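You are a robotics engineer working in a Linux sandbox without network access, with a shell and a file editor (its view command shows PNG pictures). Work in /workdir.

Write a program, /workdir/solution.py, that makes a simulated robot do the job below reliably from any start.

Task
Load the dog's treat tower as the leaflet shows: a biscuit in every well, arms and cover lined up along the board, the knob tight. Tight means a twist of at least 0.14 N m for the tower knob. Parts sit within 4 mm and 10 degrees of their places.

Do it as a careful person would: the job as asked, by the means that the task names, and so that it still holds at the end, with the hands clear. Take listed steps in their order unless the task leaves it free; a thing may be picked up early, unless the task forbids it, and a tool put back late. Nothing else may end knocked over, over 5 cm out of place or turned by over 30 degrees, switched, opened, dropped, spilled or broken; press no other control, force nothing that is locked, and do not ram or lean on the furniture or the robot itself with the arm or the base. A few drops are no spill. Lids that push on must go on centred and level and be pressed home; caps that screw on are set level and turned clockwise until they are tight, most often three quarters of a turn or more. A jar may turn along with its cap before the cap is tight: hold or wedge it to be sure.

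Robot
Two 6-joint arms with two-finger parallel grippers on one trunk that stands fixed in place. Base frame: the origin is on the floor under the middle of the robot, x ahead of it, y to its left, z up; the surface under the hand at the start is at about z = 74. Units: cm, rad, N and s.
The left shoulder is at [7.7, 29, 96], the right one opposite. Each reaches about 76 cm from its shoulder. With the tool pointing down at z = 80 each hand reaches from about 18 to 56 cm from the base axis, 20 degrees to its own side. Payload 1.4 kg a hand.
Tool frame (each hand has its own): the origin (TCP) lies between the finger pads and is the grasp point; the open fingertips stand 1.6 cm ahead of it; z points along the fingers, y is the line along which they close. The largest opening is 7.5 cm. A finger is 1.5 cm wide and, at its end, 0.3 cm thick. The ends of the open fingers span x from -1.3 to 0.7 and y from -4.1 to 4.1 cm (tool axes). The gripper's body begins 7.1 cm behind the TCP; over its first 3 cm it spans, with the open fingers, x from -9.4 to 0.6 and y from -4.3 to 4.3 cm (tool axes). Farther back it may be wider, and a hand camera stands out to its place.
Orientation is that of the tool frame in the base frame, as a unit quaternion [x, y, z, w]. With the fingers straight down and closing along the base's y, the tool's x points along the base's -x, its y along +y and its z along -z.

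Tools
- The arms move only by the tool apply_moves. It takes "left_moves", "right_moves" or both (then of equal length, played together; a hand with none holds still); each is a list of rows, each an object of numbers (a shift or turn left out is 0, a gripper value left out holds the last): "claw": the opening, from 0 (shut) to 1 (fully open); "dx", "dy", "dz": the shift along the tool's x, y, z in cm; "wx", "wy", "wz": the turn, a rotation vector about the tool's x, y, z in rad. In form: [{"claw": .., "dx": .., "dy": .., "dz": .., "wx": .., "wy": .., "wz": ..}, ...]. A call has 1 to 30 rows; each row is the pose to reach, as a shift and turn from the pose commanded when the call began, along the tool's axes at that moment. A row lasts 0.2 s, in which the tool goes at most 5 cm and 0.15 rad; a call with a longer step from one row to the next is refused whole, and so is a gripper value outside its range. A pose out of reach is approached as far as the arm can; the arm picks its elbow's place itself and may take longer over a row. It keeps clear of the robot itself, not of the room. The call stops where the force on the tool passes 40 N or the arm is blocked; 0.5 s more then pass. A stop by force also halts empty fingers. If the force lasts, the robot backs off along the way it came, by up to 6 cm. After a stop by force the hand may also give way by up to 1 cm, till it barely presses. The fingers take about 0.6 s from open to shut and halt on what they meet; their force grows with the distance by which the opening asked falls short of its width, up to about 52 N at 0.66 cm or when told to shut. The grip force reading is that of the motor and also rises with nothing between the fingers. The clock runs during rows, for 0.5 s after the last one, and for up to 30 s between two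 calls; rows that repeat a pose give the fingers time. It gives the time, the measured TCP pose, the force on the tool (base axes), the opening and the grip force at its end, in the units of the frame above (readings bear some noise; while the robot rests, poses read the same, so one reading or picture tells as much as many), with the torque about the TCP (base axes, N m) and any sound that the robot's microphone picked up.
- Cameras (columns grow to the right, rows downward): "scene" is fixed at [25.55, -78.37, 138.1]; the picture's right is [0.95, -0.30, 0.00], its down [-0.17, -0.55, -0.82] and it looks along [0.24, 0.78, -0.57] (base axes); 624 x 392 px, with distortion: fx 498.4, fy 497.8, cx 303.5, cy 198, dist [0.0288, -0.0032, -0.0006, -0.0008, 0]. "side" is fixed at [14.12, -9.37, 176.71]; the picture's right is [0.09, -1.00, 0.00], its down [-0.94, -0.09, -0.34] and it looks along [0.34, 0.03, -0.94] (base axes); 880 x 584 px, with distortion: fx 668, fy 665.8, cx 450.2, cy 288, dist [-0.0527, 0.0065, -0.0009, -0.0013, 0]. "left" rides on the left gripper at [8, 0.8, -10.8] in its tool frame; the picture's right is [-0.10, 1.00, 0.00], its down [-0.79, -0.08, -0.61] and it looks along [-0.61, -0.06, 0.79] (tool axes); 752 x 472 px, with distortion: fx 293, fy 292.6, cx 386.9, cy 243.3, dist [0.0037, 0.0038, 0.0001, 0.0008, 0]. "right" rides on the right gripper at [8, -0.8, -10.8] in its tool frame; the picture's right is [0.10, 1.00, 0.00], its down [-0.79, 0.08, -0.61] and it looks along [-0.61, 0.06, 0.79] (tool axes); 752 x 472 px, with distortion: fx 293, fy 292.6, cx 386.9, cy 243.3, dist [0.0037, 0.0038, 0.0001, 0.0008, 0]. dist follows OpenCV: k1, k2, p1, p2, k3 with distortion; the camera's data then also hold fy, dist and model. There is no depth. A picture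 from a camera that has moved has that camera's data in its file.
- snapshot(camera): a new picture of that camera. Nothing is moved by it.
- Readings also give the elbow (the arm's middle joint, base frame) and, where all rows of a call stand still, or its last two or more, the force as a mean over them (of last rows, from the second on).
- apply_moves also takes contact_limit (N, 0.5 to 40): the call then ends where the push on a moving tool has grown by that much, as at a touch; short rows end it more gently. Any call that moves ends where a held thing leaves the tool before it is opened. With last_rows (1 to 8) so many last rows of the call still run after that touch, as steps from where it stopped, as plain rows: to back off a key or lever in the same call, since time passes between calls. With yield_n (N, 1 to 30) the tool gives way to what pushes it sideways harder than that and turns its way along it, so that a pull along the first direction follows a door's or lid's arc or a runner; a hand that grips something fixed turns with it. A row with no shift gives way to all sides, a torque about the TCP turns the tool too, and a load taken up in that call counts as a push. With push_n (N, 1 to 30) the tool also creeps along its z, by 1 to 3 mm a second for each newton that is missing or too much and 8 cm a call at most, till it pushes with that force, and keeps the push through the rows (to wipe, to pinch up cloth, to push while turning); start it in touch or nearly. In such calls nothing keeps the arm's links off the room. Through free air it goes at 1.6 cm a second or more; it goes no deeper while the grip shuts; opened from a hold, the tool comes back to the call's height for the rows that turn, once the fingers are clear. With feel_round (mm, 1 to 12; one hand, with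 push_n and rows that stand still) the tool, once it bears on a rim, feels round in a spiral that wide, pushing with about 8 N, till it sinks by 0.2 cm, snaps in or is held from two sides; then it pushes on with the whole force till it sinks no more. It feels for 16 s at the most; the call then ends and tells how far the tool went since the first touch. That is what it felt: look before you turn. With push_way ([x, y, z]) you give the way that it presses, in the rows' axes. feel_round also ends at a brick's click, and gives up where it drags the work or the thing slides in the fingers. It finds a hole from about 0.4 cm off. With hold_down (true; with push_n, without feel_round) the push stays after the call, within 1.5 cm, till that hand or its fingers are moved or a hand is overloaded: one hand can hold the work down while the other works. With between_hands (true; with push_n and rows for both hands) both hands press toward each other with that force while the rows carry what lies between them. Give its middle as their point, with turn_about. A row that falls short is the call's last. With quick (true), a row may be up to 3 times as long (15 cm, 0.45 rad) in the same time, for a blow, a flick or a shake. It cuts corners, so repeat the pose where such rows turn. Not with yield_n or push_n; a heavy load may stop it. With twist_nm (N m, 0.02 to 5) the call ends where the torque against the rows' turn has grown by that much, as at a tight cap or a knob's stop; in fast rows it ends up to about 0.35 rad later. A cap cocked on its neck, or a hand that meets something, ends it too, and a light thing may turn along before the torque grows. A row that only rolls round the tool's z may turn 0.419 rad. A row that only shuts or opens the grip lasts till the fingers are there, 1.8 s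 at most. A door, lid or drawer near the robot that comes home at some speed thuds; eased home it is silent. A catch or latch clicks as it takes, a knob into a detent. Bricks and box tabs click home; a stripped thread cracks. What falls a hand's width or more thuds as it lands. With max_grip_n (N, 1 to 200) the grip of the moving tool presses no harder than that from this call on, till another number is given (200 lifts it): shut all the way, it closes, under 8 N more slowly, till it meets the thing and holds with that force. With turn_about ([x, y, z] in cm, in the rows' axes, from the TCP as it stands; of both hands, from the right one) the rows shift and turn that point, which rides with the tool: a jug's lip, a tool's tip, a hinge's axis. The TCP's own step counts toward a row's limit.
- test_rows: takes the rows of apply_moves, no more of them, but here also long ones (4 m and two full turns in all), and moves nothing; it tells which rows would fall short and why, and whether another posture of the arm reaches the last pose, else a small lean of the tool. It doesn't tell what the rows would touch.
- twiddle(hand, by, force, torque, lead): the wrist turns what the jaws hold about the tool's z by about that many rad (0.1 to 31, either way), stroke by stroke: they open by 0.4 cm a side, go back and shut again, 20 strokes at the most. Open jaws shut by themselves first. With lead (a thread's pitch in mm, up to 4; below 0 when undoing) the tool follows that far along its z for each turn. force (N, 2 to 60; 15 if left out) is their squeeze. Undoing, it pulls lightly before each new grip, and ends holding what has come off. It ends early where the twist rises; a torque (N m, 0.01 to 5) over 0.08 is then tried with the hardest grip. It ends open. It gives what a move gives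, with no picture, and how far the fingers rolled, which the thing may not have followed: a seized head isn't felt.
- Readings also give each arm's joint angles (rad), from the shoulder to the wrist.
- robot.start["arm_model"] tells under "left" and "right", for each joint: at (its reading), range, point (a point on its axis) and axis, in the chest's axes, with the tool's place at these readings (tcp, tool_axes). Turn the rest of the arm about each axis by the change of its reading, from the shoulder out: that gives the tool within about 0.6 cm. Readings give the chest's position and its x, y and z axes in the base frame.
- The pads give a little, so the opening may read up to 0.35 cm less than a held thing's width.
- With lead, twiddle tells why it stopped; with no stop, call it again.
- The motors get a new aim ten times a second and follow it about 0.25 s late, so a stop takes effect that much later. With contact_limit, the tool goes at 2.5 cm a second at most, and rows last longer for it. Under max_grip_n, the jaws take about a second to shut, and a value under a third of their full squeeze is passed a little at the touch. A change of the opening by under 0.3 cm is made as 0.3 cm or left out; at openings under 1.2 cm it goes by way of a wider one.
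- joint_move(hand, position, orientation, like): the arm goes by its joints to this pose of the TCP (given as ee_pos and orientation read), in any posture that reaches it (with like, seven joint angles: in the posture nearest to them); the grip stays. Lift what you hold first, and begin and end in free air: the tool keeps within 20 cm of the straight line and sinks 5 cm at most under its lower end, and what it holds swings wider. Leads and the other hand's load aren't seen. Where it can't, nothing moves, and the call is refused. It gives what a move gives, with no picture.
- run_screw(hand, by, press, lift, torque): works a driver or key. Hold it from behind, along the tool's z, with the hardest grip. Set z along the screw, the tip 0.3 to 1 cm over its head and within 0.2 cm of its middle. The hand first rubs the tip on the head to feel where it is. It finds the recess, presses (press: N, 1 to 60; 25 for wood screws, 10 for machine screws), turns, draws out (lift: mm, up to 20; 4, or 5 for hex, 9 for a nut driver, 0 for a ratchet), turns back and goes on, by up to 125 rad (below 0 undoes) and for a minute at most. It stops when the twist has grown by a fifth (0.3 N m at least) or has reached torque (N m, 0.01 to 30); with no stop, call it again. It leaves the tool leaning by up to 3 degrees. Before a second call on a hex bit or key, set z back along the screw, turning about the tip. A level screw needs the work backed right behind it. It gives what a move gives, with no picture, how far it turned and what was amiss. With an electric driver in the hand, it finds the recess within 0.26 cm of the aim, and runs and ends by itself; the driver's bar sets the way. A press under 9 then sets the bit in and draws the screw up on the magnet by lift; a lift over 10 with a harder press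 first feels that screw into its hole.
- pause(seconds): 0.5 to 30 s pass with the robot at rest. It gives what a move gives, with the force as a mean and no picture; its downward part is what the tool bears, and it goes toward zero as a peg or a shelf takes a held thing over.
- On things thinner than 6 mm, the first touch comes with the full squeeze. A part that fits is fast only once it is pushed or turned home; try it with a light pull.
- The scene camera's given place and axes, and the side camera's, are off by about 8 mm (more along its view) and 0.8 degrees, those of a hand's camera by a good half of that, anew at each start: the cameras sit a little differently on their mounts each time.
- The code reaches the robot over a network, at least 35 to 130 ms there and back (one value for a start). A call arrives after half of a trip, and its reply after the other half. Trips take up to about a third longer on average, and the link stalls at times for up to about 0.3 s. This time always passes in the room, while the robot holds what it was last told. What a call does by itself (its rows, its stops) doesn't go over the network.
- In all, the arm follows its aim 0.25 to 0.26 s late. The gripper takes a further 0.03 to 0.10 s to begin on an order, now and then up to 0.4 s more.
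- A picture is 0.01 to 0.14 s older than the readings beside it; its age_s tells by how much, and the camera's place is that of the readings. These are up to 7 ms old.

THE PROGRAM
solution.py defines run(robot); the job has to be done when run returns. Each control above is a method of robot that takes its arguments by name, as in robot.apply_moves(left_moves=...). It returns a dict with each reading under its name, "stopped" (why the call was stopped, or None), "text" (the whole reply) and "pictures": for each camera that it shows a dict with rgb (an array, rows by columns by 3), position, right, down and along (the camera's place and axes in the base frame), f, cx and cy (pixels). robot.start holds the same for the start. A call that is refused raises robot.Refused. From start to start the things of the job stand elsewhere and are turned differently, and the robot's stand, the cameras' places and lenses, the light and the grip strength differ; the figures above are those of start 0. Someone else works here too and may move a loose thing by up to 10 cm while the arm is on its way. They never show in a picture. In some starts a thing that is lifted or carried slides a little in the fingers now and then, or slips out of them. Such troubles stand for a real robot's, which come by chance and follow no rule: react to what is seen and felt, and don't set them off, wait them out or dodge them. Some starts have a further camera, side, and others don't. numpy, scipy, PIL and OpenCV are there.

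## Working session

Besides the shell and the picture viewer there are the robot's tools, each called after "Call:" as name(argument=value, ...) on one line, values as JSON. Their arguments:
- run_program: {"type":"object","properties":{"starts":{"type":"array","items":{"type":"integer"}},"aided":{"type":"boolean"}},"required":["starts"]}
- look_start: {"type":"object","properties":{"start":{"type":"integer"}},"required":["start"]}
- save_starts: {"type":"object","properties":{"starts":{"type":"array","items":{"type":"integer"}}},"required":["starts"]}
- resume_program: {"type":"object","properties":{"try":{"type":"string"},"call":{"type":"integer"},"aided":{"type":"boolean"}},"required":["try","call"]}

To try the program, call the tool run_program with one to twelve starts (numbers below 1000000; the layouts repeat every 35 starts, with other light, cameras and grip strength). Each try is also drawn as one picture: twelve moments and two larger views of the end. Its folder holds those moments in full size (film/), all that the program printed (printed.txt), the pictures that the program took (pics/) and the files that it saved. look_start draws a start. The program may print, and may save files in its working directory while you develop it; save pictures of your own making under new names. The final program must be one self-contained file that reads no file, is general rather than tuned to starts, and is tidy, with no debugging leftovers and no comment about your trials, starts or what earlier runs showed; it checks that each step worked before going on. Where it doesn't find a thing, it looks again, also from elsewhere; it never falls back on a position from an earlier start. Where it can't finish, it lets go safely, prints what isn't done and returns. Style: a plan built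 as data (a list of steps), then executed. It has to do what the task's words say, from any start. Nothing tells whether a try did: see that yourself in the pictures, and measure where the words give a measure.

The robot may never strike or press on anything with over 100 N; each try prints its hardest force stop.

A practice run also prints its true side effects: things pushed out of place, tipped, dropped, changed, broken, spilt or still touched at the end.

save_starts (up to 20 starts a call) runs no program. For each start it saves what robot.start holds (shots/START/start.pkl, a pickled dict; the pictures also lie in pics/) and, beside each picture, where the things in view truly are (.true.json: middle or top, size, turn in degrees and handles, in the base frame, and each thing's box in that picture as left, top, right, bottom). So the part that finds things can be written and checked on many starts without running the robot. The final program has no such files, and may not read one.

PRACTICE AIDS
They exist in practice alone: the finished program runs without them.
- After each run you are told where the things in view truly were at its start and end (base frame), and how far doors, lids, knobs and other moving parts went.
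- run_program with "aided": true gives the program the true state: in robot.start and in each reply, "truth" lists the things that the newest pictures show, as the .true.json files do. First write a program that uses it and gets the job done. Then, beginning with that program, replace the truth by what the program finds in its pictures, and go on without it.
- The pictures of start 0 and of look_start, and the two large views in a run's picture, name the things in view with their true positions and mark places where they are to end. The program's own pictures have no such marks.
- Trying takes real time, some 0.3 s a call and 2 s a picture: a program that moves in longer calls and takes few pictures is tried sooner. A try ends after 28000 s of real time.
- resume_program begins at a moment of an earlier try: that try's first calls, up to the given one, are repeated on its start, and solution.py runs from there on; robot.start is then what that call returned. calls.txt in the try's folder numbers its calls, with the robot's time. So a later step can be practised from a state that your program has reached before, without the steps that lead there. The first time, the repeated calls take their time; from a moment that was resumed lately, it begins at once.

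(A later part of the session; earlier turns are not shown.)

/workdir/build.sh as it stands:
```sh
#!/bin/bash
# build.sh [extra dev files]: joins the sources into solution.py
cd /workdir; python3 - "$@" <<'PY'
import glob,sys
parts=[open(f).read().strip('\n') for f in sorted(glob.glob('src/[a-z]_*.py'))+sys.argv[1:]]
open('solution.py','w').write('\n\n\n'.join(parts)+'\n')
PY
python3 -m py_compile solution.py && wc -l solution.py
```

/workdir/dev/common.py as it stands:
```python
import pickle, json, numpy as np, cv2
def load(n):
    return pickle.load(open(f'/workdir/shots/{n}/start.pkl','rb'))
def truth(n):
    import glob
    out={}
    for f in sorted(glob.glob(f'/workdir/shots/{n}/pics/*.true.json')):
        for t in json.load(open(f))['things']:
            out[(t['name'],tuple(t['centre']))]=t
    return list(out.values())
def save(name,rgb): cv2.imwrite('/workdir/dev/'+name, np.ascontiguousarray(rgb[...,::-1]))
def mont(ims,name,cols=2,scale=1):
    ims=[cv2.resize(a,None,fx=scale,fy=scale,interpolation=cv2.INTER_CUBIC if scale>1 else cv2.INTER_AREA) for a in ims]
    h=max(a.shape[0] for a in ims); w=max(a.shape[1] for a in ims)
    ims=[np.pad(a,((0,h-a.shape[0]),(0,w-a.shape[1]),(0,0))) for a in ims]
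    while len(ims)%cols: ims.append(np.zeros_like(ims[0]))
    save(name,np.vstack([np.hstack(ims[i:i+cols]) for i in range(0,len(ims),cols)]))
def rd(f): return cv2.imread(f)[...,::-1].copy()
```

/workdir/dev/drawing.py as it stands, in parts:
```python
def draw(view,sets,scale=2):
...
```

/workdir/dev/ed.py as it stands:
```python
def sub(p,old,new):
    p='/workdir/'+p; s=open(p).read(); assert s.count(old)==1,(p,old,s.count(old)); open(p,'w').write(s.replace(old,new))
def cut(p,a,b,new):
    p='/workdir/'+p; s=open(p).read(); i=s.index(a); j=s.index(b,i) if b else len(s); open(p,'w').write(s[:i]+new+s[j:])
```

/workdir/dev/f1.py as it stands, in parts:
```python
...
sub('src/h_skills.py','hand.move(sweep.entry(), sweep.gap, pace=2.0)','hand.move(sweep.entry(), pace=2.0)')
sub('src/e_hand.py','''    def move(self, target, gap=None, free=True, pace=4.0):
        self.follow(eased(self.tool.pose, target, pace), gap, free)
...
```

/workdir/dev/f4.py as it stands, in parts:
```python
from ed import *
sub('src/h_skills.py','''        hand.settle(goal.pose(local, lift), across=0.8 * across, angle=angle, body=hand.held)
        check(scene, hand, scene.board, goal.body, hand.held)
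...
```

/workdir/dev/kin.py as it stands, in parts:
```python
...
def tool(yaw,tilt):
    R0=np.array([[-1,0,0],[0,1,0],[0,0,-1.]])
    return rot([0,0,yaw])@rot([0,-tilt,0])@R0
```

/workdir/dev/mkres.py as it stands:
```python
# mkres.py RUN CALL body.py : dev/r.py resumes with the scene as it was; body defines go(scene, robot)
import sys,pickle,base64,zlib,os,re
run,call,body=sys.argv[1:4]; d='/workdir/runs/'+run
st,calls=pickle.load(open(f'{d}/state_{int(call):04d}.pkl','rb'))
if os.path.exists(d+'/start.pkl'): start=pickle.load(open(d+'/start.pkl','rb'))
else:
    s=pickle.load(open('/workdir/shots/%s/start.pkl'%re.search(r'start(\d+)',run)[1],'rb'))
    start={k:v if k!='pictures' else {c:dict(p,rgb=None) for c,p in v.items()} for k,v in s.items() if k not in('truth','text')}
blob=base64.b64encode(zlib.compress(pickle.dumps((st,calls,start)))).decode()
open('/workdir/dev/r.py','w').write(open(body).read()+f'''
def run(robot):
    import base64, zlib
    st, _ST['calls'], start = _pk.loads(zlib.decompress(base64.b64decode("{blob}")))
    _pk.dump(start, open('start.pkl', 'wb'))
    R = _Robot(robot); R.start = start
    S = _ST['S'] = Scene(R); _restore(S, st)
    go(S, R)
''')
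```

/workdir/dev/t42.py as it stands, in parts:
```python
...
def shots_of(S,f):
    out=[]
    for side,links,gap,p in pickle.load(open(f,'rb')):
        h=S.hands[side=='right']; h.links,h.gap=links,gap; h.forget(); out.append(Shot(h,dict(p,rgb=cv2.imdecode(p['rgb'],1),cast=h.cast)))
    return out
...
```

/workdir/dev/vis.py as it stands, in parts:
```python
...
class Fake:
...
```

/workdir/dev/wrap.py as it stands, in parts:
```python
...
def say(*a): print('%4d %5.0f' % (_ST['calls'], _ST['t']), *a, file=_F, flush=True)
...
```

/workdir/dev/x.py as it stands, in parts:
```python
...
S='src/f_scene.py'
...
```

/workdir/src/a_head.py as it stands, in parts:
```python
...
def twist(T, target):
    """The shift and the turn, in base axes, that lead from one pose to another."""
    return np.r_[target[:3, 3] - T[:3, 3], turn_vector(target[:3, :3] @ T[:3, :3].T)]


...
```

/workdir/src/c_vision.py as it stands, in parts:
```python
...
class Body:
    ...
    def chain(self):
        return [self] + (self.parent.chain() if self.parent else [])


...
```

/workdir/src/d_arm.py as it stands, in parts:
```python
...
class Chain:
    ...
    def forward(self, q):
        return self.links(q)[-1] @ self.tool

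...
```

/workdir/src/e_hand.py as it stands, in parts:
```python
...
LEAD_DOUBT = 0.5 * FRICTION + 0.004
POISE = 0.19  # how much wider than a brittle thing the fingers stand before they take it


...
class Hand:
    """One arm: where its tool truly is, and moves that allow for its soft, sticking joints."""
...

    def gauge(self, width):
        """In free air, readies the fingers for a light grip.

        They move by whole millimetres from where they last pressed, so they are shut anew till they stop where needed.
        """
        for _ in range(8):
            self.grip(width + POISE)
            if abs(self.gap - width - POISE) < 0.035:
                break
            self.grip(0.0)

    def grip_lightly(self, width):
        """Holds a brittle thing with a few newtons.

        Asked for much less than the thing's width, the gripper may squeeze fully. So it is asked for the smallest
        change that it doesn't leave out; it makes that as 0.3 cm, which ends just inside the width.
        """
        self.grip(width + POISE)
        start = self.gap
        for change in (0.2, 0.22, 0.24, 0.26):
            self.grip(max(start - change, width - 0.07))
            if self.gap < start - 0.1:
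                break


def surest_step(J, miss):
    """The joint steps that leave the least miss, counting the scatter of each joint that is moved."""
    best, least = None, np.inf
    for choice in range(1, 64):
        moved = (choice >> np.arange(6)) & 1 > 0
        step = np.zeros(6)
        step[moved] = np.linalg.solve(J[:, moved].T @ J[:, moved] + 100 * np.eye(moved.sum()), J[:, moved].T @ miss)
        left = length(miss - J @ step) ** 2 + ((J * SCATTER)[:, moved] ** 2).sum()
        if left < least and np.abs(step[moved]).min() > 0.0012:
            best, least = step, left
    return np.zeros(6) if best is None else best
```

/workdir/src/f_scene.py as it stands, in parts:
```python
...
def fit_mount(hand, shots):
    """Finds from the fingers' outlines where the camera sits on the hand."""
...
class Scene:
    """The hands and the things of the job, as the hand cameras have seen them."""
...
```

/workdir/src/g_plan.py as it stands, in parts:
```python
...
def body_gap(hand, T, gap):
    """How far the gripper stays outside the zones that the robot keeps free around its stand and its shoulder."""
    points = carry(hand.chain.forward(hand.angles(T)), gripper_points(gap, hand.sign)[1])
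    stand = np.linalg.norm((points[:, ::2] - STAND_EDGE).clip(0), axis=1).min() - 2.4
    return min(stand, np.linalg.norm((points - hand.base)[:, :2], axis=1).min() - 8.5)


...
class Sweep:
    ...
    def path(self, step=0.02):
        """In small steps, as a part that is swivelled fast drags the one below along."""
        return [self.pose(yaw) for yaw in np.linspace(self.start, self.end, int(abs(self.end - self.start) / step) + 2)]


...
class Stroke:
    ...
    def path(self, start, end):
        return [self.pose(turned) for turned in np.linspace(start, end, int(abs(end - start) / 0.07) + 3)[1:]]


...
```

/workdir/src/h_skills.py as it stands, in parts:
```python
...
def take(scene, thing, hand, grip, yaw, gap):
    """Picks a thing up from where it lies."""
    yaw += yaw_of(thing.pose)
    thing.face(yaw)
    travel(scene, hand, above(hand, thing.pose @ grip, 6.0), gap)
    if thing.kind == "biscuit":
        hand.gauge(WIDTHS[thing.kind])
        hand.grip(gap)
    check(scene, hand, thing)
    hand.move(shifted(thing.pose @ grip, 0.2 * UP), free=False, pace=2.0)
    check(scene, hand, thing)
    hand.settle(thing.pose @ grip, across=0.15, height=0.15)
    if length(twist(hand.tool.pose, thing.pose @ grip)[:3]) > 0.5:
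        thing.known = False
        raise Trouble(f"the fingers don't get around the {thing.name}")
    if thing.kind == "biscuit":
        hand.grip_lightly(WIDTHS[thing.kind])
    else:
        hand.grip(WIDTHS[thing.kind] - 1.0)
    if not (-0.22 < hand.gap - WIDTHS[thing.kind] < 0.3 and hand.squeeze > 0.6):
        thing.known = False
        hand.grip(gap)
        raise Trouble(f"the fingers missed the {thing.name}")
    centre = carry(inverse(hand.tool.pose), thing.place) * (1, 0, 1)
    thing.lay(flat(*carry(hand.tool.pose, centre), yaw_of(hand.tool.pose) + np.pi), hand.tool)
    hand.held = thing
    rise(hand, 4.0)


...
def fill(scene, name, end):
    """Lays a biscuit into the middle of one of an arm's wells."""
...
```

```bash
cd /workdir && grep -h -A4 " drag " runs/0[3-5]*/log.txt | grep -E "drag|take" | cut -c1-120 | head -20; ls runs/058_start10/state* runs/058_start24/state* runs/058_start3/state*; cat > dev/b60.py <<'EOF'
def go(S, R):
    _ST['verbose'] = 1
    _g = Hand.grip
    def grip(h, gap): say('   grip', round(gap, 3)); _g(h, gap)
    Hand.grip = grip
    try: fill(S, 'yellow arm', 1)
    except Trouble: pass
EOF
cd dev && python mkres.py 058_start10 154 b60.py && cd .. && ./build.sh dev/wrap.py dev/r.py
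```

```text
 274   472  drag green arm
 285   500  take green arm right tilt 45 [ 64.49 -45.66  74.  ]
 231   409  drag green arm
 239   429  take green arm right tilt 51 [ 64.72 -27.78  74.  ]
 297   575  drag cover
 305   595  take cover left tilt 35 [61.83 28.11 74.  ]
 240   406  drag green arm
 250   432  take green arm right tilt 45 [ 64.16 -45.38  74.  ]
 123   225  drag yellow arm
 131   246  take yellow arm left tilt 45 [68.18 39.3  74.  ]
 425   653  drag green arm
 433   672  take green arm right tilt 51 [ 65.08 -27.48  74.  ]
runs/058_start10/state_0025.pkl
runs/058_start10/state_0057.pkl
runs/058_start10/state_0065.pkl
runs/058_start10/state_0095.pkl
runs/058_start10/state_0117.pkl
runs/058_start10/state_0146.pkl
runs/058_start10/state_0154.pkl
runs/058_start10/state_0312.pkl
runs/058_start10/state_0314.pkl
runs/058_start24/state_0025.pkl
runs/058_start24/state_0106.pkl
runs/058_start24/state_0114.pkl
runs/058_start24/state_0138.pkl
runs/058_start24/state_0273.pkl
runs/058_start24/state_0275.pkl
runs/058_start3/state_0025.pkl
runs/058_start3/state_0068.pkl
runs/058_start3/state_0081.pkl
runs/058_start3/state_0109.pkl
runs/058_start3/state_0133.pkl
runs/058_start3/state_0165.pkl
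runs/058_start3/state_0179.pkl
runs/058_start3/state_0209.pkl
runs/058_start3/state_0241.pkl
runs/058_start3/state_0291.pkl
runs/058_start3/state_0306.pkl
runs/058_start3/state_0329.pkl
runs/058_start3/state_0330.pkl
2003 solution.py
```

Call:
resume_program(try="058_start10", call=154, aided=true)

```text
start 10: the program ran to its end; ended at 321 s after 14 calls; force stops 0; side effects: none; picture: runs/059_start10/film.png
truly, at the start (base frame, cm): treat tower board middle [60.0, 1.4, 80.4], turned 91.0 degrees; blue swivel arm middle [62.4, -17.5, 75.2], turned 0.0 degrees; dog biscuit middle [44.5, -9.0, 74.7], turned 3.0 degrees; dog biscuit middle [36.3, -12.7, 74.7], turned 98.0 degrees; yellow swivel arm middle [60.0, 30.5, 75.2], turned 0.0 degrees; dog biscuit middle [54.5, 37.6, 74.7], turned -88.0 degrees; dog biscuit middle [39.6, -18.6, 74.7], turned 13.0 degrees; green swivel arm middle [68.1, -32.6, 75.2], turned 166.0 degrees; dog biscuit middle [42.7, 1.5, 74.7], turned 125.0 degrees; dog biscuit middle [40.7, 15.8, 74.7], turned -16.0 degrees; white swivel cover middle [59.1, 22.7, 74.7], turned 0.0 degrees; tower knob middle [41.5, -24.5, 75.2], turned 88.0 degrees
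truly, at the end (base frame, cm): treat tower board middle [60.0, 1.4, 80.4], turned 91.0 degrees; blue swivel arm middle [60.1, 1.3, 78.4], turned 89.0 degrees; dog biscuit middle [59.9, -5.5, 78.5], turned 3.0 degrees; dog biscuit middle [36.3, -12.7, 74.7], turned 98.0 degrees; yellow swivel arm middle [60.1, 1.3, 80.8], turned -89.0 degrees; dog biscuit middle [60.1, 8.2, 78.5], turned -158.0 degrees; dog biscuit middle [39.6, -18.6, 74.7], turned 13.0 degrees; green swivel arm middle [68.1, -32.6, 75.2], turned 166.0 degrees; dog biscuit middle [42.7, 1.5, 74.7], turned 125.0 degrees; dog biscuit middle [40.7, 15.7, 74.7], turned -16.0 degrees; white swivel cover middle [59.1, 22.7, 74.7], turned 0.0 degrees; tower knob middle [41.5, -24.5, 75.2], turned 88.0 degrees
```

```bash
cd /workdir && cat runs/059_start10/log.txt | cut -c1-160; for s in 10 9 13 24 26 3 7 14 28 29 30 32; do echo $s $(grep -A4 "take biscuit" runs/058_start$s/log.txt | grep -E " gap |take" | awk '$3=="take"{printf "%s ",substr($5,1,1)} $3=="gap"{printf "%s/%s  ",$4,$5}'); done; python3 - <<'EOF'
import sys; sys.path.insert(0,'/workdir/dev')
from common import *
for n in (9,10,13,26): print(n,[t['size'] for t in truth(n) if t['name'][:3]=='dog'])
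EOF
```

```text
 154     0  take biscuit right tilt 40 [40.9  15.81 74.  ]
 155   303     apply 24 gap 0.0 grip 37.9 z 100.35 F [-0.4, -0.8, -0.5]
 156   310     apply 30 gap 5.03 grip 0.0 z 82.73 F [0.2, -0.7, 1.2]
 157   311     apply 1 gap 5.03 grip 0.0 z 82.81 F [0.3, -0.6, -0.2]
 157   311    grip 3.19
 158   312     apply 1 gap 3.16 grip 0.1 z 82.83 F [0.2, 0.5, 0.3]
 158   312    grip 5.0
 159   313     apply 1 gap 5.03 grip 0.1 z 82.82 F [-0.3, 0.6, 2.0]
 160   313  look 1 r d[-0.1 -0.4 -0.8 -1.3 -0.7 -0. ] biscu 0.96/29 0.1s
 161   315     apply 8 gap 5.03 grip 0.0 z 77.39 F [-2.2, -3.5, 0.2]
 162   315  look 2 r d[-0.  -0.1  0.  -0.2 -0.   0.1] biscu 0.92/27 0.1s
 162   315    grip 3.19
 163   317     apply 1 gap 3.16 grip 0.1 z 77.4 F [-0.8, -1.9, -0.4]
 163   317    grip 2.96
 164   318     apply 1 gap 3.16 grip 0.0 z 77.4 F [-2.0, -2.8, 0.6]
 164   318    grip 2.94
 165   318     apply 1 gap 3.16 grip 0.0 z 77.4 F [-1.3, -1.6, -0.9]
 165   318    grip 2.93
 166   319     apply 1 gap 3.16 grip 0.1 z 77.4 F [-1.2, -1.3, -0.4]
 166   319    grip 2.93
 167   320     apply 1 gap 3.16 grip 0.0 z 77.4 F [-2.0, -3.1, 0.3]
 167   320    grip 5.0
 168   321     apply 1 gap 5.03 grip 0.0 z 77.4 F [-1.6, -2.6, 0.1]
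 168   321 TROUBLE the fingers missed the biscuit
 168   321   gap 5.03 0.0
10 l 2.92/4.2 r 2.92/3.4 r 5.03/0.0 r 5.03/0.1 r 5.03/0.1 r 5.03/0.1 r 5.03/0.1 r 5.03/0.0
9 l 2.96/2.9 r 2.92/3.2 l 5.04/0.0 l 2.96/3.3 r 2.96/2.2 r 2.92/2.8 l 2.96/2.6
13 l 2.94/3.5 r 2.94/2.4 r 2.94/1.9 l 2.94/2.9 l 2.94/2.6 r 2.94/4.4
24 l 2.92/3.3 r 4.99/0.1 r 4.99/0.0 r r r r 4.99/0.1
26 l 2.96/3.1 r 2.92/2.9 r 2.96/2.8 l 2.92/2.6 l 2.92/3.6 r 2.92/3.6
3 l 2.96/2.7 r 2.92/3.0 l 2.94/1.3 r 2.94/2.9 r 2.94/2.3
7 r 2.95/2.3 l 2.96/2.3 r 2.92/1.7 l 2.92/3.1 l 2.96/2.0 r 2.92/1.8
14 l 2.95/2.5 r 2.94/3.9 l 2.94/1.9 r 2.95/2.8 l 2.95/2.6 r 2.93/2.2
28 l 2.95/3.3 r 2.95/2.8 r 2.95/2.6 l 2.95/3.0 l 2.95/2.5 r 2.95/4.2
29 l 2.92/3.6 r 2.94/4.4 r 2.94/2.0 r 2.95/3.7 r 2.92/3.9 r 2.95/3.2
30 l 2.94/4.6 r 2.94/2.0 r 2.94/5.0 l 2.94/3.5 l 2.91/4.3 r 2.91/3.1
32 l 2.92/1.5 r 2.94/2.5 r 2.92/1.3 r 2.96/0.8 r 2.96/3.4 r 2.92/3.6
9 [[3.0, 3.0, 1.5], [3.0, 3.0, 1.5], [3.0, 3.0, 1.5], [3.0, 3.0, 1.5], [3.0, 3.0, 1.5], [3.0, 3.0, 1.5]]
10 [[3.0, 3.0, 1.5], [3.0, 3.0, 1.5], [3.0, 3.0, 1.5], [3.0, 3.0, 1.5], [3.0, 3.0, 1.5], [3.0, 3.0, 1.5]]
13 [[3.0, 3.0, 1.5], [3.0, 3.0, 1.5], [3.0, 3.0, 1.5], [3.0, 3.0, 1.5], [3.0, 3.0, 1.5], [3.0, 3.0, 1.5]]
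26 [[3.0, 3.0, 1.5], [3.0, 3.0, 1.5], [3.0, 3.0, 1.5], [3.0, 3.0, 1.5], [3.0, 3.0, 1.5], [3.0, 3.0, 1.5]]
```

```bash
cd /workdir && cat > solution.py <<'EOF'
import numpy as np
def run(robot):
    def g(l):
        o = robot.apply_moves(left_moves=[{"claw": l / 7.5}], right_moves=[{"claw": l / 7.5}])
        return [o['left_finger_gap'], o['right_finger_gap']]
    for at in (3.19, 3.19, 3.24, 3.3):
        a = g(5.0); s = g(at); th = [None, None]
        for k in range(312, 280, -1):
            n = g(k / 100)
            th = [t or ((k, x) if x < y - 0.05 else None) for t, x, y in zip(th, n, s)]
            if all(th): break
        print(a, at, s, th)
    out = []
    for k in range(310, 336, 2):
        g(4.0); out.append((k, *g(k / 100)))
    print('down', out)
    out = []
    for k in range(310, 336, 2):
        g(2.4); out.append((k, *g(k / 100)))
    print('up', out)
EOF
```

```text
(no output)
```

Call:
resume_program(try="058_start10", call=154)

```text
start 10: the program ran to its end; ended at 407 s after 116 calls; force stops 0; side effects: none; picture: runs/060_start10/film.png
truly, at the start (base frame, cm): treat tower board middle [60.0, 1.4, 80.4], turned 91.0 degrees; blue swivel arm middle [62.4, -17.5, 75.2], turned 0.0 degrees; dog biscuit middle [44.5, -9.0, 74.7], turned 3.0 degrees; dog biscuit middle [36.3, -12.7, 74.7], turned 98.0 degrees; yellow swivel arm middle [60.0, 30.5, 75.2], turned 0.0 degrees; dog biscuit middle [54.5, 37.6, 74.7], turned -88.0 degrees; dog biscuit middle [39.6, -18.6, 74.7], turned 13.0 degrees; green swivel arm middle [68.1, -32.6, 75.2], turned 166.0 degrees; dog biscuit middle [42.7, 1.5, 74.7], turned 125.0 degrees; dog biscuit middle [40.7, 15.8, 74.7], turned -16.0 degrees; white swivel cover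 middle [59.1, 22.7, 74.7], turned 0.0 degrees; tower knob middle [41.5, -24.5, 75.2], turned 88.0 degrees
truly, at the end (base frame, cm): treat tower board middle [60.0, 1.4, 80.4], turned 91.0 degrees; blue swivel arm middle [60.1, 1.3, 78.4], turned 89.0 degrees; dog biscuit middle [36.3, -12.7, 74.7], turned 98.0 degrees; yellow swivel arm middle [60.1, 1.3, 80.8], turned -89.0 degrees; dog biscuit middle [39.6, -18.6, 74.7], turned 13.0 degrees; green swivel arm middle [68.1, -32.6, 75.2], turned 166.0 degrees; dog biscuit middle [42.7, 1.5, 74.7], turned 125.0 degrees; dog biscuit middle [40.7, 15.8, 74.7], turned -16.0 degrees; white swivel cover middle [59.1, 22.7, 74.7], turned 0.0 degrees; tower knob middle [41.5, -24.5, 75.2], turned 88.0 degrees; treat tower leaflet middle [84.8, 0.7, 87.3], turned -88.0 degrees; scrap tray middle [53.0, -52.2, 75.1], turned -90.0 degrees; thumb nut middle [53.5, -70.0, 86.0], turned -90.0 degrees; stove fan head middle [51.7, -70.0, 83.0], turned -90.0 degrees
[4.99, 5.03] 3.19 [3.2, 3.16] [(300, 2.92), (292, 2.85)]
[4.99, 5.03] 3.19 [3.2, 3.16] [(300, 2.92), (292, 2.85)]
[4.99, 5.03] 3.24 [3.2, 3.24] [(300, 2.92), (304, 2.92)]
[4.99, 5.03] 3.3 [3.31, 3.35] [(312, 3.0), (312, 3.04)]
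down [(310, 3.12, 3.16), (312, 3.12, 3.16), (314, 3.12, 3.16), (316, 3.2, 3.16), (318, 3.2, 3.16), (320, 3.2, 3.24), (322, 3.2, 3.24), (324, 3.2, 3.24), (326, 3.31, 3.24), (328, 3.31, 3.24), (330, 3.31, 3.35), (332, 3.31, 3.35), (334, 3.31, 3.35)]
up [(310, 3.12, 3.16), (312, 3.12, 3.16), (314, 3.12, 3.16), (316, 3.2, 3.16), (318, 3.2, 3.16), (320, 3.2, 3.24), (322, 3.2, 3.24), (324, 3.2, 3.24), (326, 3.31, 3.24), (328, 3.31, 3.24), (330, 3.31, 3.35), (332, 3.31, 3.35), (334, 3.31, 3.35)]
```

```bash
cd /workdir && cat > solution.py <<'EOF'
import numpy as np
def run(robot):
    def g(l, n=1):
        o = robot.apply_moves(left_moves=[{"claw": l / 7.5}] * n, right_moves=[{"claw": l / 7.5}] * n)
        return np.array([o['left_finger_gap'], o['right_finger_gap']])
    def trial(): return '%s>%s' % (g(3.16), g(2.95))
    print('as is', trial())
    for i in range(8): g(0); print('shut', trial())
    for i in range(3): g(0); print('shut, open', g(7.5), trial())
    for i in range(3): g(0, 10); print('shut long', trial())
    for x in (1.53, 1.55, 1.57, 1.59, 1.61): g(0); print('shut', x, g(x), trial())
    for x in (0.53, 0.55, 0.57, 0.59, 0.61): print('small', x, g(x), trial())
EOF
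```

```text
(no output)
```

Call:
resume_program(try="058_start10", call=154)

```text
start 10: the program ran to its end; ended at 392 s after 82 calls; force stops 0; side effects: none; picture: runs/061_start10/film.png
truly, at the start (base frame, cm): treat tower board middle [60.0, 1.4, 80.4], turned 91.0 degrees; blue swivel arm middle [62.4, -17.5, 75.2], turned 0.0 degrees; dog biscuit middle [44.5, -9.0, 74.7], turned 3.0 degrees; dog biscuit middle [36.3, -12.7, 74.7], turned 98.0 degrees; yellow swivel arm middle [60.0, 30.5, 75.2], turned 0.0 degrees; dog biscuit middle [54.5, 37.6, 74.7], turned -88.0 degrees; dog biscuit middle [39.6, -18.6, 74.7], turned 13.0 degrees; green swivel arm middle [68.1, -32.6, 75.2], turned 166.0 degrees; dog biscuit middle [42.7, 1.5, 74.7], turned 125.0 degrees; dog biscuit middle [40.7, 15.8, 74.7], turned -16.0 degrees; white swivel cover middle [59.1, 22.7, 74.7], turned 0.0 degrees; tower knob middle [41.5, -24.5, 75.2], turned 88.0 degrees
truly, at the end (base frame, cm): treat tower board middle [60.0, 1.4, 80.4], turned 91.0 degrees; blue swivel arm middle [60.1, 1.3, 78.4], turned 89.0 degrees; dog biscuit middle [36.3, -12.7, 74.7], turned 98.0 degrees; yellow swivel arm middle [60.1, 1.3, 80.8], turned -89.0 degrees; dog biscuit middle [39.6, -18.6, 74.7], turned 13.0 degrees; green swivel arm middle [68.1, -32.6, 75.2], turned 166.0 degrees; dog biscuit middle [42.7, 1.5, 74.7], turned 125.0 degrees; dog biscuit middle [40.7, 15.8, 74.7], turned -16.0 degrees; white swivel cover middle [59.1, 22.7, 74.7], turned 0.0 degrees; tower knob middle [41.5, -24.5, 75.2], turned 88.0 degrees; treat tower leaflet middle [84.8, 0.7, 87.3], turned -88.0 degrees; scrap tray middle [53.0, -52.2, 75.1], turned -90.0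 degrees; thumb nut middle [53.5, -70.0, 86.0], turned -90.0 degrees; stove fan head middle [51.7, -70.0, 83.0], turned -90.0 degrees
as is [3.2  3.16]>[2.89 2.85]
shut [3.2 3.2]>[2.89 2.89]
shut [3.2 3.2]>[2.89 2.89]
shut [3.2 3.2]>[2.89 2.89]
shut [3.2 3.2]>[2.89 2.89]
shut [3.2 3.2]>[2.89 2.89]
shut [3.2 3.2]>[2.89 2.89]
shut [3.2 3.2]>[2.89 2.89]
shut [3.2 3.2]>[2.89 2.89]
shut, open [7.49 7.49] [3.12 3.12]>[3.12 3.12]
shut, open [7.49 7.49] [3.16 3.16]>[2.89 2.89]
shut, open [7.49 7.49] [3.16 3.12]>[2.85 2.85]
shut long [3.2 3.2]>[2.89 2.89]
shut long [3.2 3.2]>[2.89 2.89]
shut long [3.2 3.2]>[2.89 2.89]
shut 1.53 [1.48 1.48] [3.2 3.2]>[2.89 2.89]
shut 1.55 [1.6 1.6] [3.2 3.2]>[2.89 2.89]
shut 1.57 [1.6 1.6] [3.2 3.2]>[2.89 2.89]
shut 1.59 [1.6 1.6] [3.2 3.2]>[2.89 2.89]
shut 1.61 [1.6 1.6] [3.2 3.2]>[2.89 2.89]
small 0.53 [0.59 0.59] [3.2 3.2]>[2.89 2.89]
small 0.55 [0.59 0.59] [3.2 3.2]>[2.89 2.89]
small 0.57 [0.59 0.59] [3.2 3.2]>[2.89 2.89]
small 0.59 [0.59 0.59] [3.2 3.2]>[2.89 2.89]
small 0.61 [0.59 0.59] [3.2 3.2]>[2.89 2.89]
```

```bash
cd /workdir/dev && cat > f5.py <<'EOF'
from ed import *
cut('src/e_hand.py','    def gauge','def surest_step','''    def grip_lightly(self, width):
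        """Holds a brittle thing with a few newtons.

        Asked for much less than the thing's width, the gripper may squeeze fully. So it is asked for a change
        of about 0.25 cm; it makes that as 0.3 cm, which ends just inside the width.
        """
        self.grip(width + 0.16)
        self.grip(width - 0.05)

    def rehearse(self, width):
        """Tries the light grip in free air. Where the gripper leaves its last step out, a full shut resets it."""
        for _ in range(5):
            self.grip_lightly(width)
            if self.gap < width:
                break
            self.grip(0.0)


''')
sub('src/e_hand.py','POISE = 0.19  # how much wider than a brittle thing the fingers stand before they take it\n','')
sub('src/h_skills.py','hand.gauge(','hand.rehearse(')
EOF
python f5.py; cat > b60.py <<'EOF'
def go(S, R):
    _ST['verbose'] = 1
    _c = Hand.command
    def command(h, moves, aim):
        r = _c(h, moves, aim); say('     aim-read', twist(h.chain.forward(h.motors), aim) * [1, 1, 1, 57, 57, 57], 'q', h.motors, 'bodygap %.1f' % body_gap(h, h.tool.pose, 5.0), _ST['last']['text'].split('chest axes')[-1][60:300]); return r
    Hand.command = command
    try: fill(S, 'blue arm', -1)
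    except Trouble: pass
    say(_ST['last']['text'])
    R.snapshot(camera='scene')
EOF
python mkres.py 058_start24 138 b60.py && cd .. && ./build.sh dev/wrap.py dev/r.py
```

```text
1998 solution.py
```

Call:
resume_program(try="058_start24", call=138, aided=true)

```text
start 24: the program ran to its end; ended at 266 s after 15 calls; force stops 0; side effects: none; picture: runs/062_start24/film.png
truly, at the start (base frame, cm): treat tower board middle [61.9, 5.7, 80.4], turned 92.0 degrees; blue swivel arm middle [64.6, -19.7, 75.2], turned 5.0 degrees; dog biscuit middle [31.3, -3.4, 74.7], turned 67.0 degrees; dog biscuit middle [35.1, 32.0, 74.7], turned 10.0 degrees; yellow swivel arm middle [57.7, 43.2, 75.2], turned -63.0 degrees; dog biscuit middle [37.0, -9.0, 74.7], turned 128.0 degrees; dog biscuit middle [37.6, 4.6, 74.7], turned 46.0 degrees; green swivel arm middle [47.2, -29.9, 75.2], turned -174.0 degrees; dog biscuit middle [38.2, -20.2, 74.7], turned -75.0 degrees; dog biscuit middle [27.6, 11.5, 74.7], turned -23.0 degrees; white swivel cover middle [59.5, 27.2, 74.7], turned -3.0 degrees; tower knob middle [47.0, -15.6, 75.2], turned -87.0 degrees
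truly, at the end (base frame, cm): treat tower board middle [61.9, 5.7, 80.4], turned 92.0 degrees; blue swivel arm middle [61.9, 5.6, 78.4], turned 93.0 degrees; dog biscuit middle [31.3, -3.4, 74.7], turned 67.0 degrees; dog biscuit middle [61.5, 12.4, 78.5], turned -37.0 degrees; yellow swivel arm middle [57.7, 43.2, 75.2], turned -63.0 degrees; dog biscuit middle [37.0, -9.0, 74.7], turned 128.0 degrees; dog biscuit middle [37.6, 4.6, 74.7], turned 46.0 degrees; green swivel arm middle [47.2, -29.9, 75.2], turned -174.0 degrees; dog biscuit middle [38.2, -20.2, 74.7], turned -75.0 degrees; dog biscuit middle [27.6, 11.5, 74.7], turned -23.0 degrees; white swivel cover middle [59.5, 27.2, 74.7], turned -3.0 degrees; tower knob middle [47.0, -15.6, 75.2], turned -87.0 degrees
```

```bash
cd /workdir && cat runs/062_start24/log.txt | cut -c1-1200; ls runs/062_start24/pics; head -36 runs/058_start24/log.txt | cut -c1-200
```

```text
 138     0  take biscuit right tilt 40 [27.63 12.55 74.  ]
 139   246     apply 24 gap 4.21 grip 0.1 z 100.2 F [0.2, 0.4, -0.9]
 139   246      aim-read [ 0.2   0.17 -0.07 -0.13 -0.05  0.14] q [-0.21 -0.02  1.74  1.24  1.54 -0.21] bodygap 6.2 
 140   252     apply 29 gap 5.04 grip 0.1 z 81.77 F [0.1, -0.4, -0.3]
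 140   252      aim-read [ 0.28  0.46  0.88  1.24 -0.55 -0.08] q [ 1.1   0.52  2.01 -0.15  1.45 -0.15] bodygap 2.6 
 141   253     apply 1 gap 3.13 grip 0.0 z 81.77 F [0.3, -0.2, 0.3]
 141   253      aim-read [ 0.28  0.45  0.88  1.24 -0.5  -0.08] q [ 1.1   0.52  2.01 -0.15  1.45 -0.15] bodygap 2.6 
 142   254     apply 1 gap 2.84 grip 0.0 z 81.78 F [0.8, -0.2, -0.4]
 142   254      aim-read [ 0.3   0.44  0.87  1.23 -0.5  -0.1 ] q [ 1.1   0.52  2.01 -0.15  1.45 -0.15] bodygap 2.6 
 143   255     apply 1 gap 5.04 grip 0.0 z 81.78 F [0.1, -1.2, -0.1]
 143   255      aim-read [ 0.3   0.44  0.87  1.23 -0.5  -0.1 ] q [ 1.1   0.52  2.01 -0.15  1.45 -0.15] bodygap 2.5 
 144   255  locate biscuit 1 from [27.35 12.84 74.  ] to False None 0.48
 144   255  locate biscuit 1 from [37.7   5.65 74.  ] to False None 0.36
 144   255  look 1 r d[-0.1 -0.6 -0.8 -0.8 -0.  -0.3] biscu 0.94/27 0.3s
 145   258     apply 8 gap 5.04 grip 0.0 z 77.64 F [-1.6, -4.9, 5.2]
 145   258      aim-read [ 0.24  0.87  0.2   1.72 -0.67  0.12] q [ 1.11  0.65  2.02 -0.29  1.46 -0.14] bodygap 2.1 , 1.0]]
 146   258  look 2 r d[ 0.2 -0.4  0.  -0.3 -0.3 -0.6] biscu 0.88/27 0.1s
 147   259     apply 4 gap 5.04 grip 0.0 z 77.73 F [-0.1, -0.3, 0.8]
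 147   259      aim-read [-0.11  0.48 -0.12  0.64  0.24  0.24] q [ 1.11  0.65  2.02 -0.32  1.44 -0.15] bodygap 2.3 
 148   261     apply 4 gap 5.04 grip 0.0 z 77.65 F [-0.1, -5.7, 6.4]
 148   261      aim-read [-0.18  0.35 -0.15  0.27 -0.03  0.1 ] q [ 1.11  0.66  2.02 -0.33  1.44 -0.15] bodygap 2.3 , 1.0]]
 149   262     apply 4 gap 5.02 grip 0.0 z 77.67 F [-0.2, -4.8, 5.6]
 149   262      aim-read [-0.26  0.34 -0.24  0.05  0.08  0.45] q [ 1.11  0.66  2.02 -0.33  1.44 -0.14] bodygap 2.3 , 1.0]]
 150   263     apply 4 gap 5.04 grip 0.1 z 77.68 F [0.7, -3.2, 5.5]
 150   263      aim-read [-0.23  0.3  -0.26 -0.06 -0.16  0.26] q [ 1.11  0.66  2.02 -0.33  1.44 -0.14] bodygap 2.3 , 1.0]]
 151   265     apply 4 gap 5.02 grip 0.1 z 77.67 F [0.4, -5.0, 7.3]
 151   265      aim-read [-0.32  0.35 -0.27  0.03  0.06  0.49] q [ 1.11  0.66  2.02 -0.33  1.44 -0.14] bodygap 2.3 , 1.0]]
 152   266     apply 4 gap 5.02 grip 0.1 z 77.66 F [-1.3, -4.5, 5.0]
 152   266      aim-read [-0.34  0.37 -0.27  0.05  0.12  0.56] q [ 1.11  0.66  2.02 -0.33  1.44 -0.14] bodygap 2.3 , 1.0]]
 152   266 TROUBLE the fingers don't get around the biscuit
 152   266   gap 5.02 0.1
 152   266 time: 266.1
left_ee_pos: [31.94, 35.93, 100.2]
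left_orientation: [0.001, 0.996, 0.004, 0.091]
left_wrist_force: [0.5, 0.2, 0.3]
left_wrist_torque: [-0.03, 0.04, -0.01]
left_finger_gap: 4.21
left_grip_force: 0.0
left_joint angles: [-0.209, -0.023, 0.0, 1.744, 1.241, 1.541, -0.208]
left_elbow: [7.38, 30.3, 122.4]
right_ee_pos: [26.25, 14.07, 77.66]
right_orientation: [-0.56, 0.731, 0.233, 0.314]
right_wrist_force: [-1.3, -4.5, 5.0]
right_wrist_torque: [0.02, 0.19, 0.13]
right_finger_gap: 5.02
right_grip_force: 0.1
right_joint angles: [1.107, 0.66, 0.0, 2.023, -0.333, 1.436, -0.145]
right_elbow: [14.09, -13.7, 116.89]
right joints allow a turn about the tool's z of: [0.524, -0.524]
chest position: [0.0, 0.01, 96.0]
chest axes: [[1.0, 0.0, 0.0001], [0.0, 1.0, 0.0001], [-0.0001, -0.0001, 1.0]]
164_left.json
164_left.png
171_right.json
171_right.png
173_right.json
173_right.png
181_scene.json
181_scene.png
   0     0 STEP survey
  25    36  offsets [-0.1 -0.1  0.1 -4.5  2.  -0.7 -0.1  0.9 -0.1] [-0.3  0.   0.1  4.8 -1.5 -1.2  0.1 -0.9  1.2] known 12
  25    36 STEP thread blue arm
  25    36  take blue arm right tilt 48 [ 64.72 -18.43  74.  ]
  27    66  locate blue arm 1 from [ 64.75 -18.61  74.  ] to False None 0.40
  27    66  look 1 r d[-0.4 -0.  -0.3  0.1  0.   0.2] blue  0.42/108 0.4s
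  29    69  locate blue arm 1 from [ 64.8  -18.53  74.  ] to False None 0.42
  29    69  look 2 r d[-0.3 -0.  -0.  -0.3  0.   0.2] blue  0.50/70 1.8s
  38    83   gap 3.96 53.1
  40    88  look 3 r d[-0.6 -0.7 -1.  -0.5  0.   0.5] board 0.91/32 blue  0.78/47 est[ 6.41  6.65 16.35] true[ 6.54  6.68 16.5 ] yaw -50.2/-50 tilt 0.9/1 1.5s
  42    92  look 4 r d[-0.9  0.4  0.2 -0.3  0.8  0.7] board 0.34/35 blue  0.78/47 est[ 0.46  0.9  16.67] true[ 1.04  1.26 16.3 ] yaw -50.0/-49 tilt 0.8/1 0.1s
  45    96  look 5 r d[-0.3  0.2 -0.4  0.3  0.  -0.2] board 0.90/38 blue  0.77/47 est[ 0.24  0.25 14.58] true[ 0.51  0.18 14.6 ] yaw -50.2/-49 tilt 0.4/1 0.1s
  50   102  look 6 r d[-0.2  0.2 -0.1  0.1  0.2  0.1] board 0.91/37 blue  0.78/47 est[ 0.26  0.12 15.01] true[ 0.51  0.18 15.1 ] yaw -49.7/-48 tilt 0.3/0 0.1s
  52   103  look 7 r d[ 0.2 -0.1 -0.   0.  -0.   0. ] board 0.89/37 blue  0.75/47 est[-0.13 -0.24 14.96] true[-0.  -0.1 15.1] yaw -49.7/-48 tilt 0.1/0 0.1s
  59   112  look 8 r d[ 0.1 -0.1 -0.   0.   0.1 -0.1] board 0.91/37 blue  0.76/47 est[-0.03 -0.24 15.07] true[ 0.1 -0.  15.2] yaw -49.9/-49 tilt 0.3/0 0.1s
  66   120  look 9 r d[-0.1 -0.1  0.1 -0.1 -0.1 -0.1] board 0.89/39 blue  0.78/47 est[-0.16  0.16 14.5 ] true[ 0.11  0.2  14.6 ] yaw -49.8/-48 tilt 0.9/1 0.1s
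  74   131  look 10 r d[ 0.3 -0.1  0.2  0.  -0.2 -0.1] board 0.89/39 blue  0.76/47 est[-0.01 -0.61 14.03] true[ 0.18 -0.51 14.1 ] yaw -50.7/-49 tilt 2.0/2 0.1s
  82   141  look 11 r d[ 0.2 -0.2 -0.  -0.   0.  -0.1] board 0.74/45 blue  0.78/47 est[-0.21 -0.04 12.58] true[-0.1  0.1 12.6] yaw -50.5/-49 tilt 0.3/0 0.1s
  90   151  look 12 r d[-0.1 -0.   0.   0.1 -0.1  0.1] board 0.84/40 blue  0.76/47 est[ 0.06  0.13 13.35] true[ 0.31  0.19 13.4 ] yaw -48.9/-47 tilt 0.9/1 0.1s
  97   160  look 13 r d[-0.  -0.   0.   0.1  0.1 -0.1] board 0.79/41 blue  0.78/47 est[ 0.    0.06 13.31] true[ 0.2   0.09 13.3 ] yaw -50.4/-49 tilt 0.6/1 0.1s
  99   166  look 14 r d[ 0.2 -0.1  0.2 -0.1 -0.2 -0.1] board 0.73/47 blue  0.78/47 est[-0.18 -0.03 12.28] true[-0.1  0.1 12.3] yaw -50.3/-49 tilt 0.4/0 0.1s
  99   166   SITS blue arm 0.3 [-0.1  -0.16 -0.57] [-1.1, -1.7, 0.1]
 103   173  look 15 r d[ 0.1 -0.1  0.1 -0.2 -0.2  0.1] board 0.62/70 blue  0.79/45 est[-0.2  -0.09  5.82] true[0.  0.  5.8] yaw -50.2/-49 tilt 0.5/0 0.1s
 103   173   SITS blue arm -0.9 [-0.06 -0.22  0.02] [-3.3, -2.5, -0.8]
 103   173  slid in 37 calls [-0.11  0.2  -0.02  0.2   0.42  0.24] [-3.3, -2.5, -0.8]
 106   176  look 16 r d[-0.2  0.3 -0.4  0.2  0.6  0.2] board 0.86/63 blue  0.72/63 yaw -47.6/-49 0.1s
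 106   176 STEP line_up 3.0
 106   176  sweep push right [-48.   0.  40.]
 109   182  look 17 r d[-0.6 -0.5 -0.5 -0.4 -0.   0.2] board 0.77/120 blue  0.72/96 yaw -49.2/-49 0.1s
 114   196  look 18 r d[-0.  -0.   0.1  0.2  0.2  0.1] board 0.70/115 blue  0.78/135 yaw 1.7/1 0.1s
 114   196 STEP fill blue arm 1
 114   196  take biscuit left tilt 40 [35.05 33.05 74.  ]
 119   211  look 19 l d[-0.1  0.   0.  -0.4 -0.3 -0. ] biscu 0.95/28 0.1s
 121   213  look 20 l d[-0.   0.1  0.   0.2  0.1  0.1] biscu 0.85/26 0.1s
 125   219   gap 2.92 3.3
 127   225  look 21 l d[ 0.1  0.1 -0.2  0.2  0.5 -0.1] board 0.77/96 blue  0.79/123 yaw 2.0/1 biscu 0.44/18 est[ 6.87  0.03 10.21] true[ 6.81  0.06 10.2 ] yaw 41.8/52 tilt 0.4/1 0.1s
```

```bash
cd /workdir/dev && cat t42.py | head -30; cat drawing.py; cat > t69.py <<'EOF'
# the mount fits
from t42 import *
_fit=vis.fit; L={}
def f(*a,**k): L['e']=_fit(*a,**k); return L['e']
vis.fit=f
ims=[]
for run in sys.argv[1:]:
    d='/workdir/runs/'+run; S=Scene(Fake(pickle.load(open(d+'/start.pkl','rb')))); shots=shots_of(S,sorted(glob.glob(d+'/survey_*.pkl'))[-1])
    for h in S.hands:
        own=[s for s in shots if s.hand is h]; fit_mount(h,own)
        print(run,h.side[0],twist(h.mount,h.camera.local)*[1,1,1,57,57,57],np.array([e.body.support for e in L['e']]))
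        V=list(dict.fromkeys(e.view for e in L['e']))
        if h.side=='right': ims+=[draw(v,[e for e in L['e'] if e.view is v],1)[::-1,::-1] for v in V[:4]]
mont(ims[:4],'a.png',2,1)
EOF
python t69.py 058_start{24,13,28,10,9,26,3,7,14,29,30,32} 050_start24
```

```text
# calibrate again on saved surveys
from replay import *
import glob
def shots_of(S,f):
    out=[]
    for side,links,gap,p in pickle.load(open(f,'rb')):
        h=S.hands[side=='right']; h.links,h.gap=links,gap; h.forget(); out.append(Shot(h,dict(p,rgb=cv2.imdecode(p['rgb'],1),cast=h.cast)))
    return out
_b=Scene.board_in; G=[]
def board_in(S,shot): T=_b(S,shot); G.append('-' if T is None else '+'); return T
Scene.board_in=board_in
if __name__=='__main__':
  for run in sys.argv[1:]:
    d='/workdir/runs/'+run
    for f in sorted(glob.glob(d+'/survey_*.pkl'))[:3]:
        S=Scene(Fake(pickle.load(open(d+'/start.pkl','rb')) if os.path.exists(d+'/start.pkl') else load(int(run.split('start')[1])))); G.clear()
        t=time.time(); ok=S.calibrate(shots_of(S,f))
        print(run,f[-8:-4],ok,''.join(G),*[np.degrees(h.offset[3:]).round(1) for h in S.hands],'known',sum(t.known for t in S.things),'%.0fs'%(time.time()-t),S.board.place[:2],flush=True)
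def draw(view,sets,scale=2):
    im=cv2.resize((view.rgb.clip(0,1)**0.8*255).astype(np.uint8),None,fx=scale,fy=scale,interpolation=cv2.INTER_CUBIC)
    for e in sets:
        if e.view is not view: continue
        w,m,wt=e.misses(2.0); u=view.project(w)[0]
        for p,q in zip(u,wt/e.weight):
            cv2.circle(im,tuple(((p+.5)*scale*8-4).astype(int)),10,(0,255,0) if q>0.4 else (255,255,0) if q>0.15 else (255,0,255),-1,cv2.LINE_AA,3)
    return im
058_start24 l [ 0.35 -0.04 -0.17  0.36  0.18 -0.26] [0.79 0.56 0.79 0.91 0.78 0.68 0.64 0.53 0.89 0.76]
058_start24 r [-0.25 -0.06  0.59  1.02 -0.2   0.48] [0.22 0.05 0.26 0.28 0.35 0.07 0.26 0.06 0.29 0.12]
058_start13 l [-0.18 -0.17 -0.03  0.21  0.58 -0.39] [0.58 0.54 0.84 0.91 0.78 0.65 0.57 0.58 0.84 0.8 ]
058_start13 r [ 0.3  -0.29 -0.2   0.47  0.54  0.12] [0.56 0.67 0.9  0.83 0.69 0.75 0.59 0.78 0.71 0.57]
058_start28 l [-0.13 -0.17  0.21 -0.26  0.61  0.22] [0.71 0.55 0.8  0.86 0.84 0.5  0.56 0.55 0.86 0.72]
058_start28 r [ 0.   -0.62 -0.35  0.44  0.51  0.22] [0.54 0.6  0.92 0.8  0.7  0.74 0.6  0.79 0.77 0.8 ]
058_start10 l [-0.26 -0.01 -0.18 -0.07  0.41 -0.1 ] [0.62 0.56 0.8  0.84 0.76 0.64 0.58 0.58 0.85 0.78]
058_start10 r [-0.88  0.29 -0.14  0.15  0.34 -0.01] [0.48 0.71 0.85 0.76 0.69 0.71 0.45 0.67 0.77 0.68]
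058_start9 l [-0.53 -0.13  0.64 -0.27  0.48 -0.47] [0.58 0.42 0.92 0.92 0.79 0.65 0.58 0.59 0.83 0.82]
058_start9 r [ 0.17 -0.22  0.04  0.08  0.35  0.2 ] [0.52 0.64 0.93 0.7  0.67 0.73 0.59 0.8  0.85 0.88]
058_start26 l [-0.11  0.22 -0.09 -0.3   0.52  0.27] [0.74 0.59 0.81 0.83 0.73 0.64 0.58 0.59 0.87 0.76]
058_start26 r [-0.24 -0.4  -0.71  0.26  0.28  0.55] [0.44 0.04 0.42 0.48 0.51 0.27 0.46 0.05 0.41 0.33]
058_start3 l [-0.99 -0.41  0.48  0.1   0.28  0.74] [0.71 0.6  0.81 0.88 0.77 0.64 0.64 0.59 0.88 0.75]
058_start3 r [-0.   -0.03  0.36 -0.09  0.62  0.13] [0.55 0.71 0.89 0.7  0.68 0.74 0.58 0.8  0.91 0.73]
058_start7 l [-0.39 -0.09  0.14 -0.4   0.81 -0.3 ] [0.69 0.52 0.85 0.83 0.79 0.53 0.6  0.56 0.79 0.79]
058_start7 r [-0.69  0.08  0.34 -0.1   0.25  0.13] [0.53 0.71 0.9  0.79 0.67 0.75 0.56 0.76 0.84 0.9 ]
058_start14 l [ 0.49 -0.07 -0.45 -0.17  0.17 -0.  ] [0.76 0.47 0.87 0.89 0.84 0.74 0.59 0.51 0.92 0.73]
058_start14 r [-0.28 -0.37  0.63  0.06  0.53  0.38] [0.47 0.62 0.9  0.85 0.7  0.77 0.61 0.69 0.9  0.82]
058_start29 l [-0.54  0.08  0.65 -0.18  0.72 -0.27] [0.79 0.59 0.9  0.84 0.72 0.42 0.72 0.63 0.87 0.63]
058_start29 r [-0.56 -0.11 -0.5   0.52  0.68  0.19] [0.49 0.73 0.88 0.8  0.63 0.69 0.6  0.76 0.86 0.87]
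058_start30 l [-0.07  0.34 -0.04 -0.54  0.18 -0.15] [0.77 0.63 0.84 0.83 0.81 0.69 0.62 0.62 0.88 0.72]
058_start30 r [-0.7   0.24 -0.11 -0.08  0.7   0.21] [0.55 0.77 0.88 0.85 0.63 0.62 0.48 0.82 0.88 0.58]
058_start32 l [ 0.08 -0.02 -0.32 -0.26  0.78 -0.41] [0.51 0.58 0.86 0.81 0.76 0.7  0.65 0.6  0.89 0.47]
058_start32 r [-0.2  -0.25 -0.09 -0.24  0.52  0.03] [0.56 0.6  0.92 0.79 0.68 0.79 0.61 0.8  0.8  0.91]
050_start24 l [ 0.34 -0.05 -0.17  0.36  0.22 -0.28] [0.8  0.56 0.8  0.91 0.76 0.65 0.67 0.52 0.89 0.77]
050_start24 r [-0.3  -0.04  0.59  0.95  0.03  0.61] [0.22 0.05 0.27 0.3  0.34 0.08 0.26 0.06 0.31 0.13]
```

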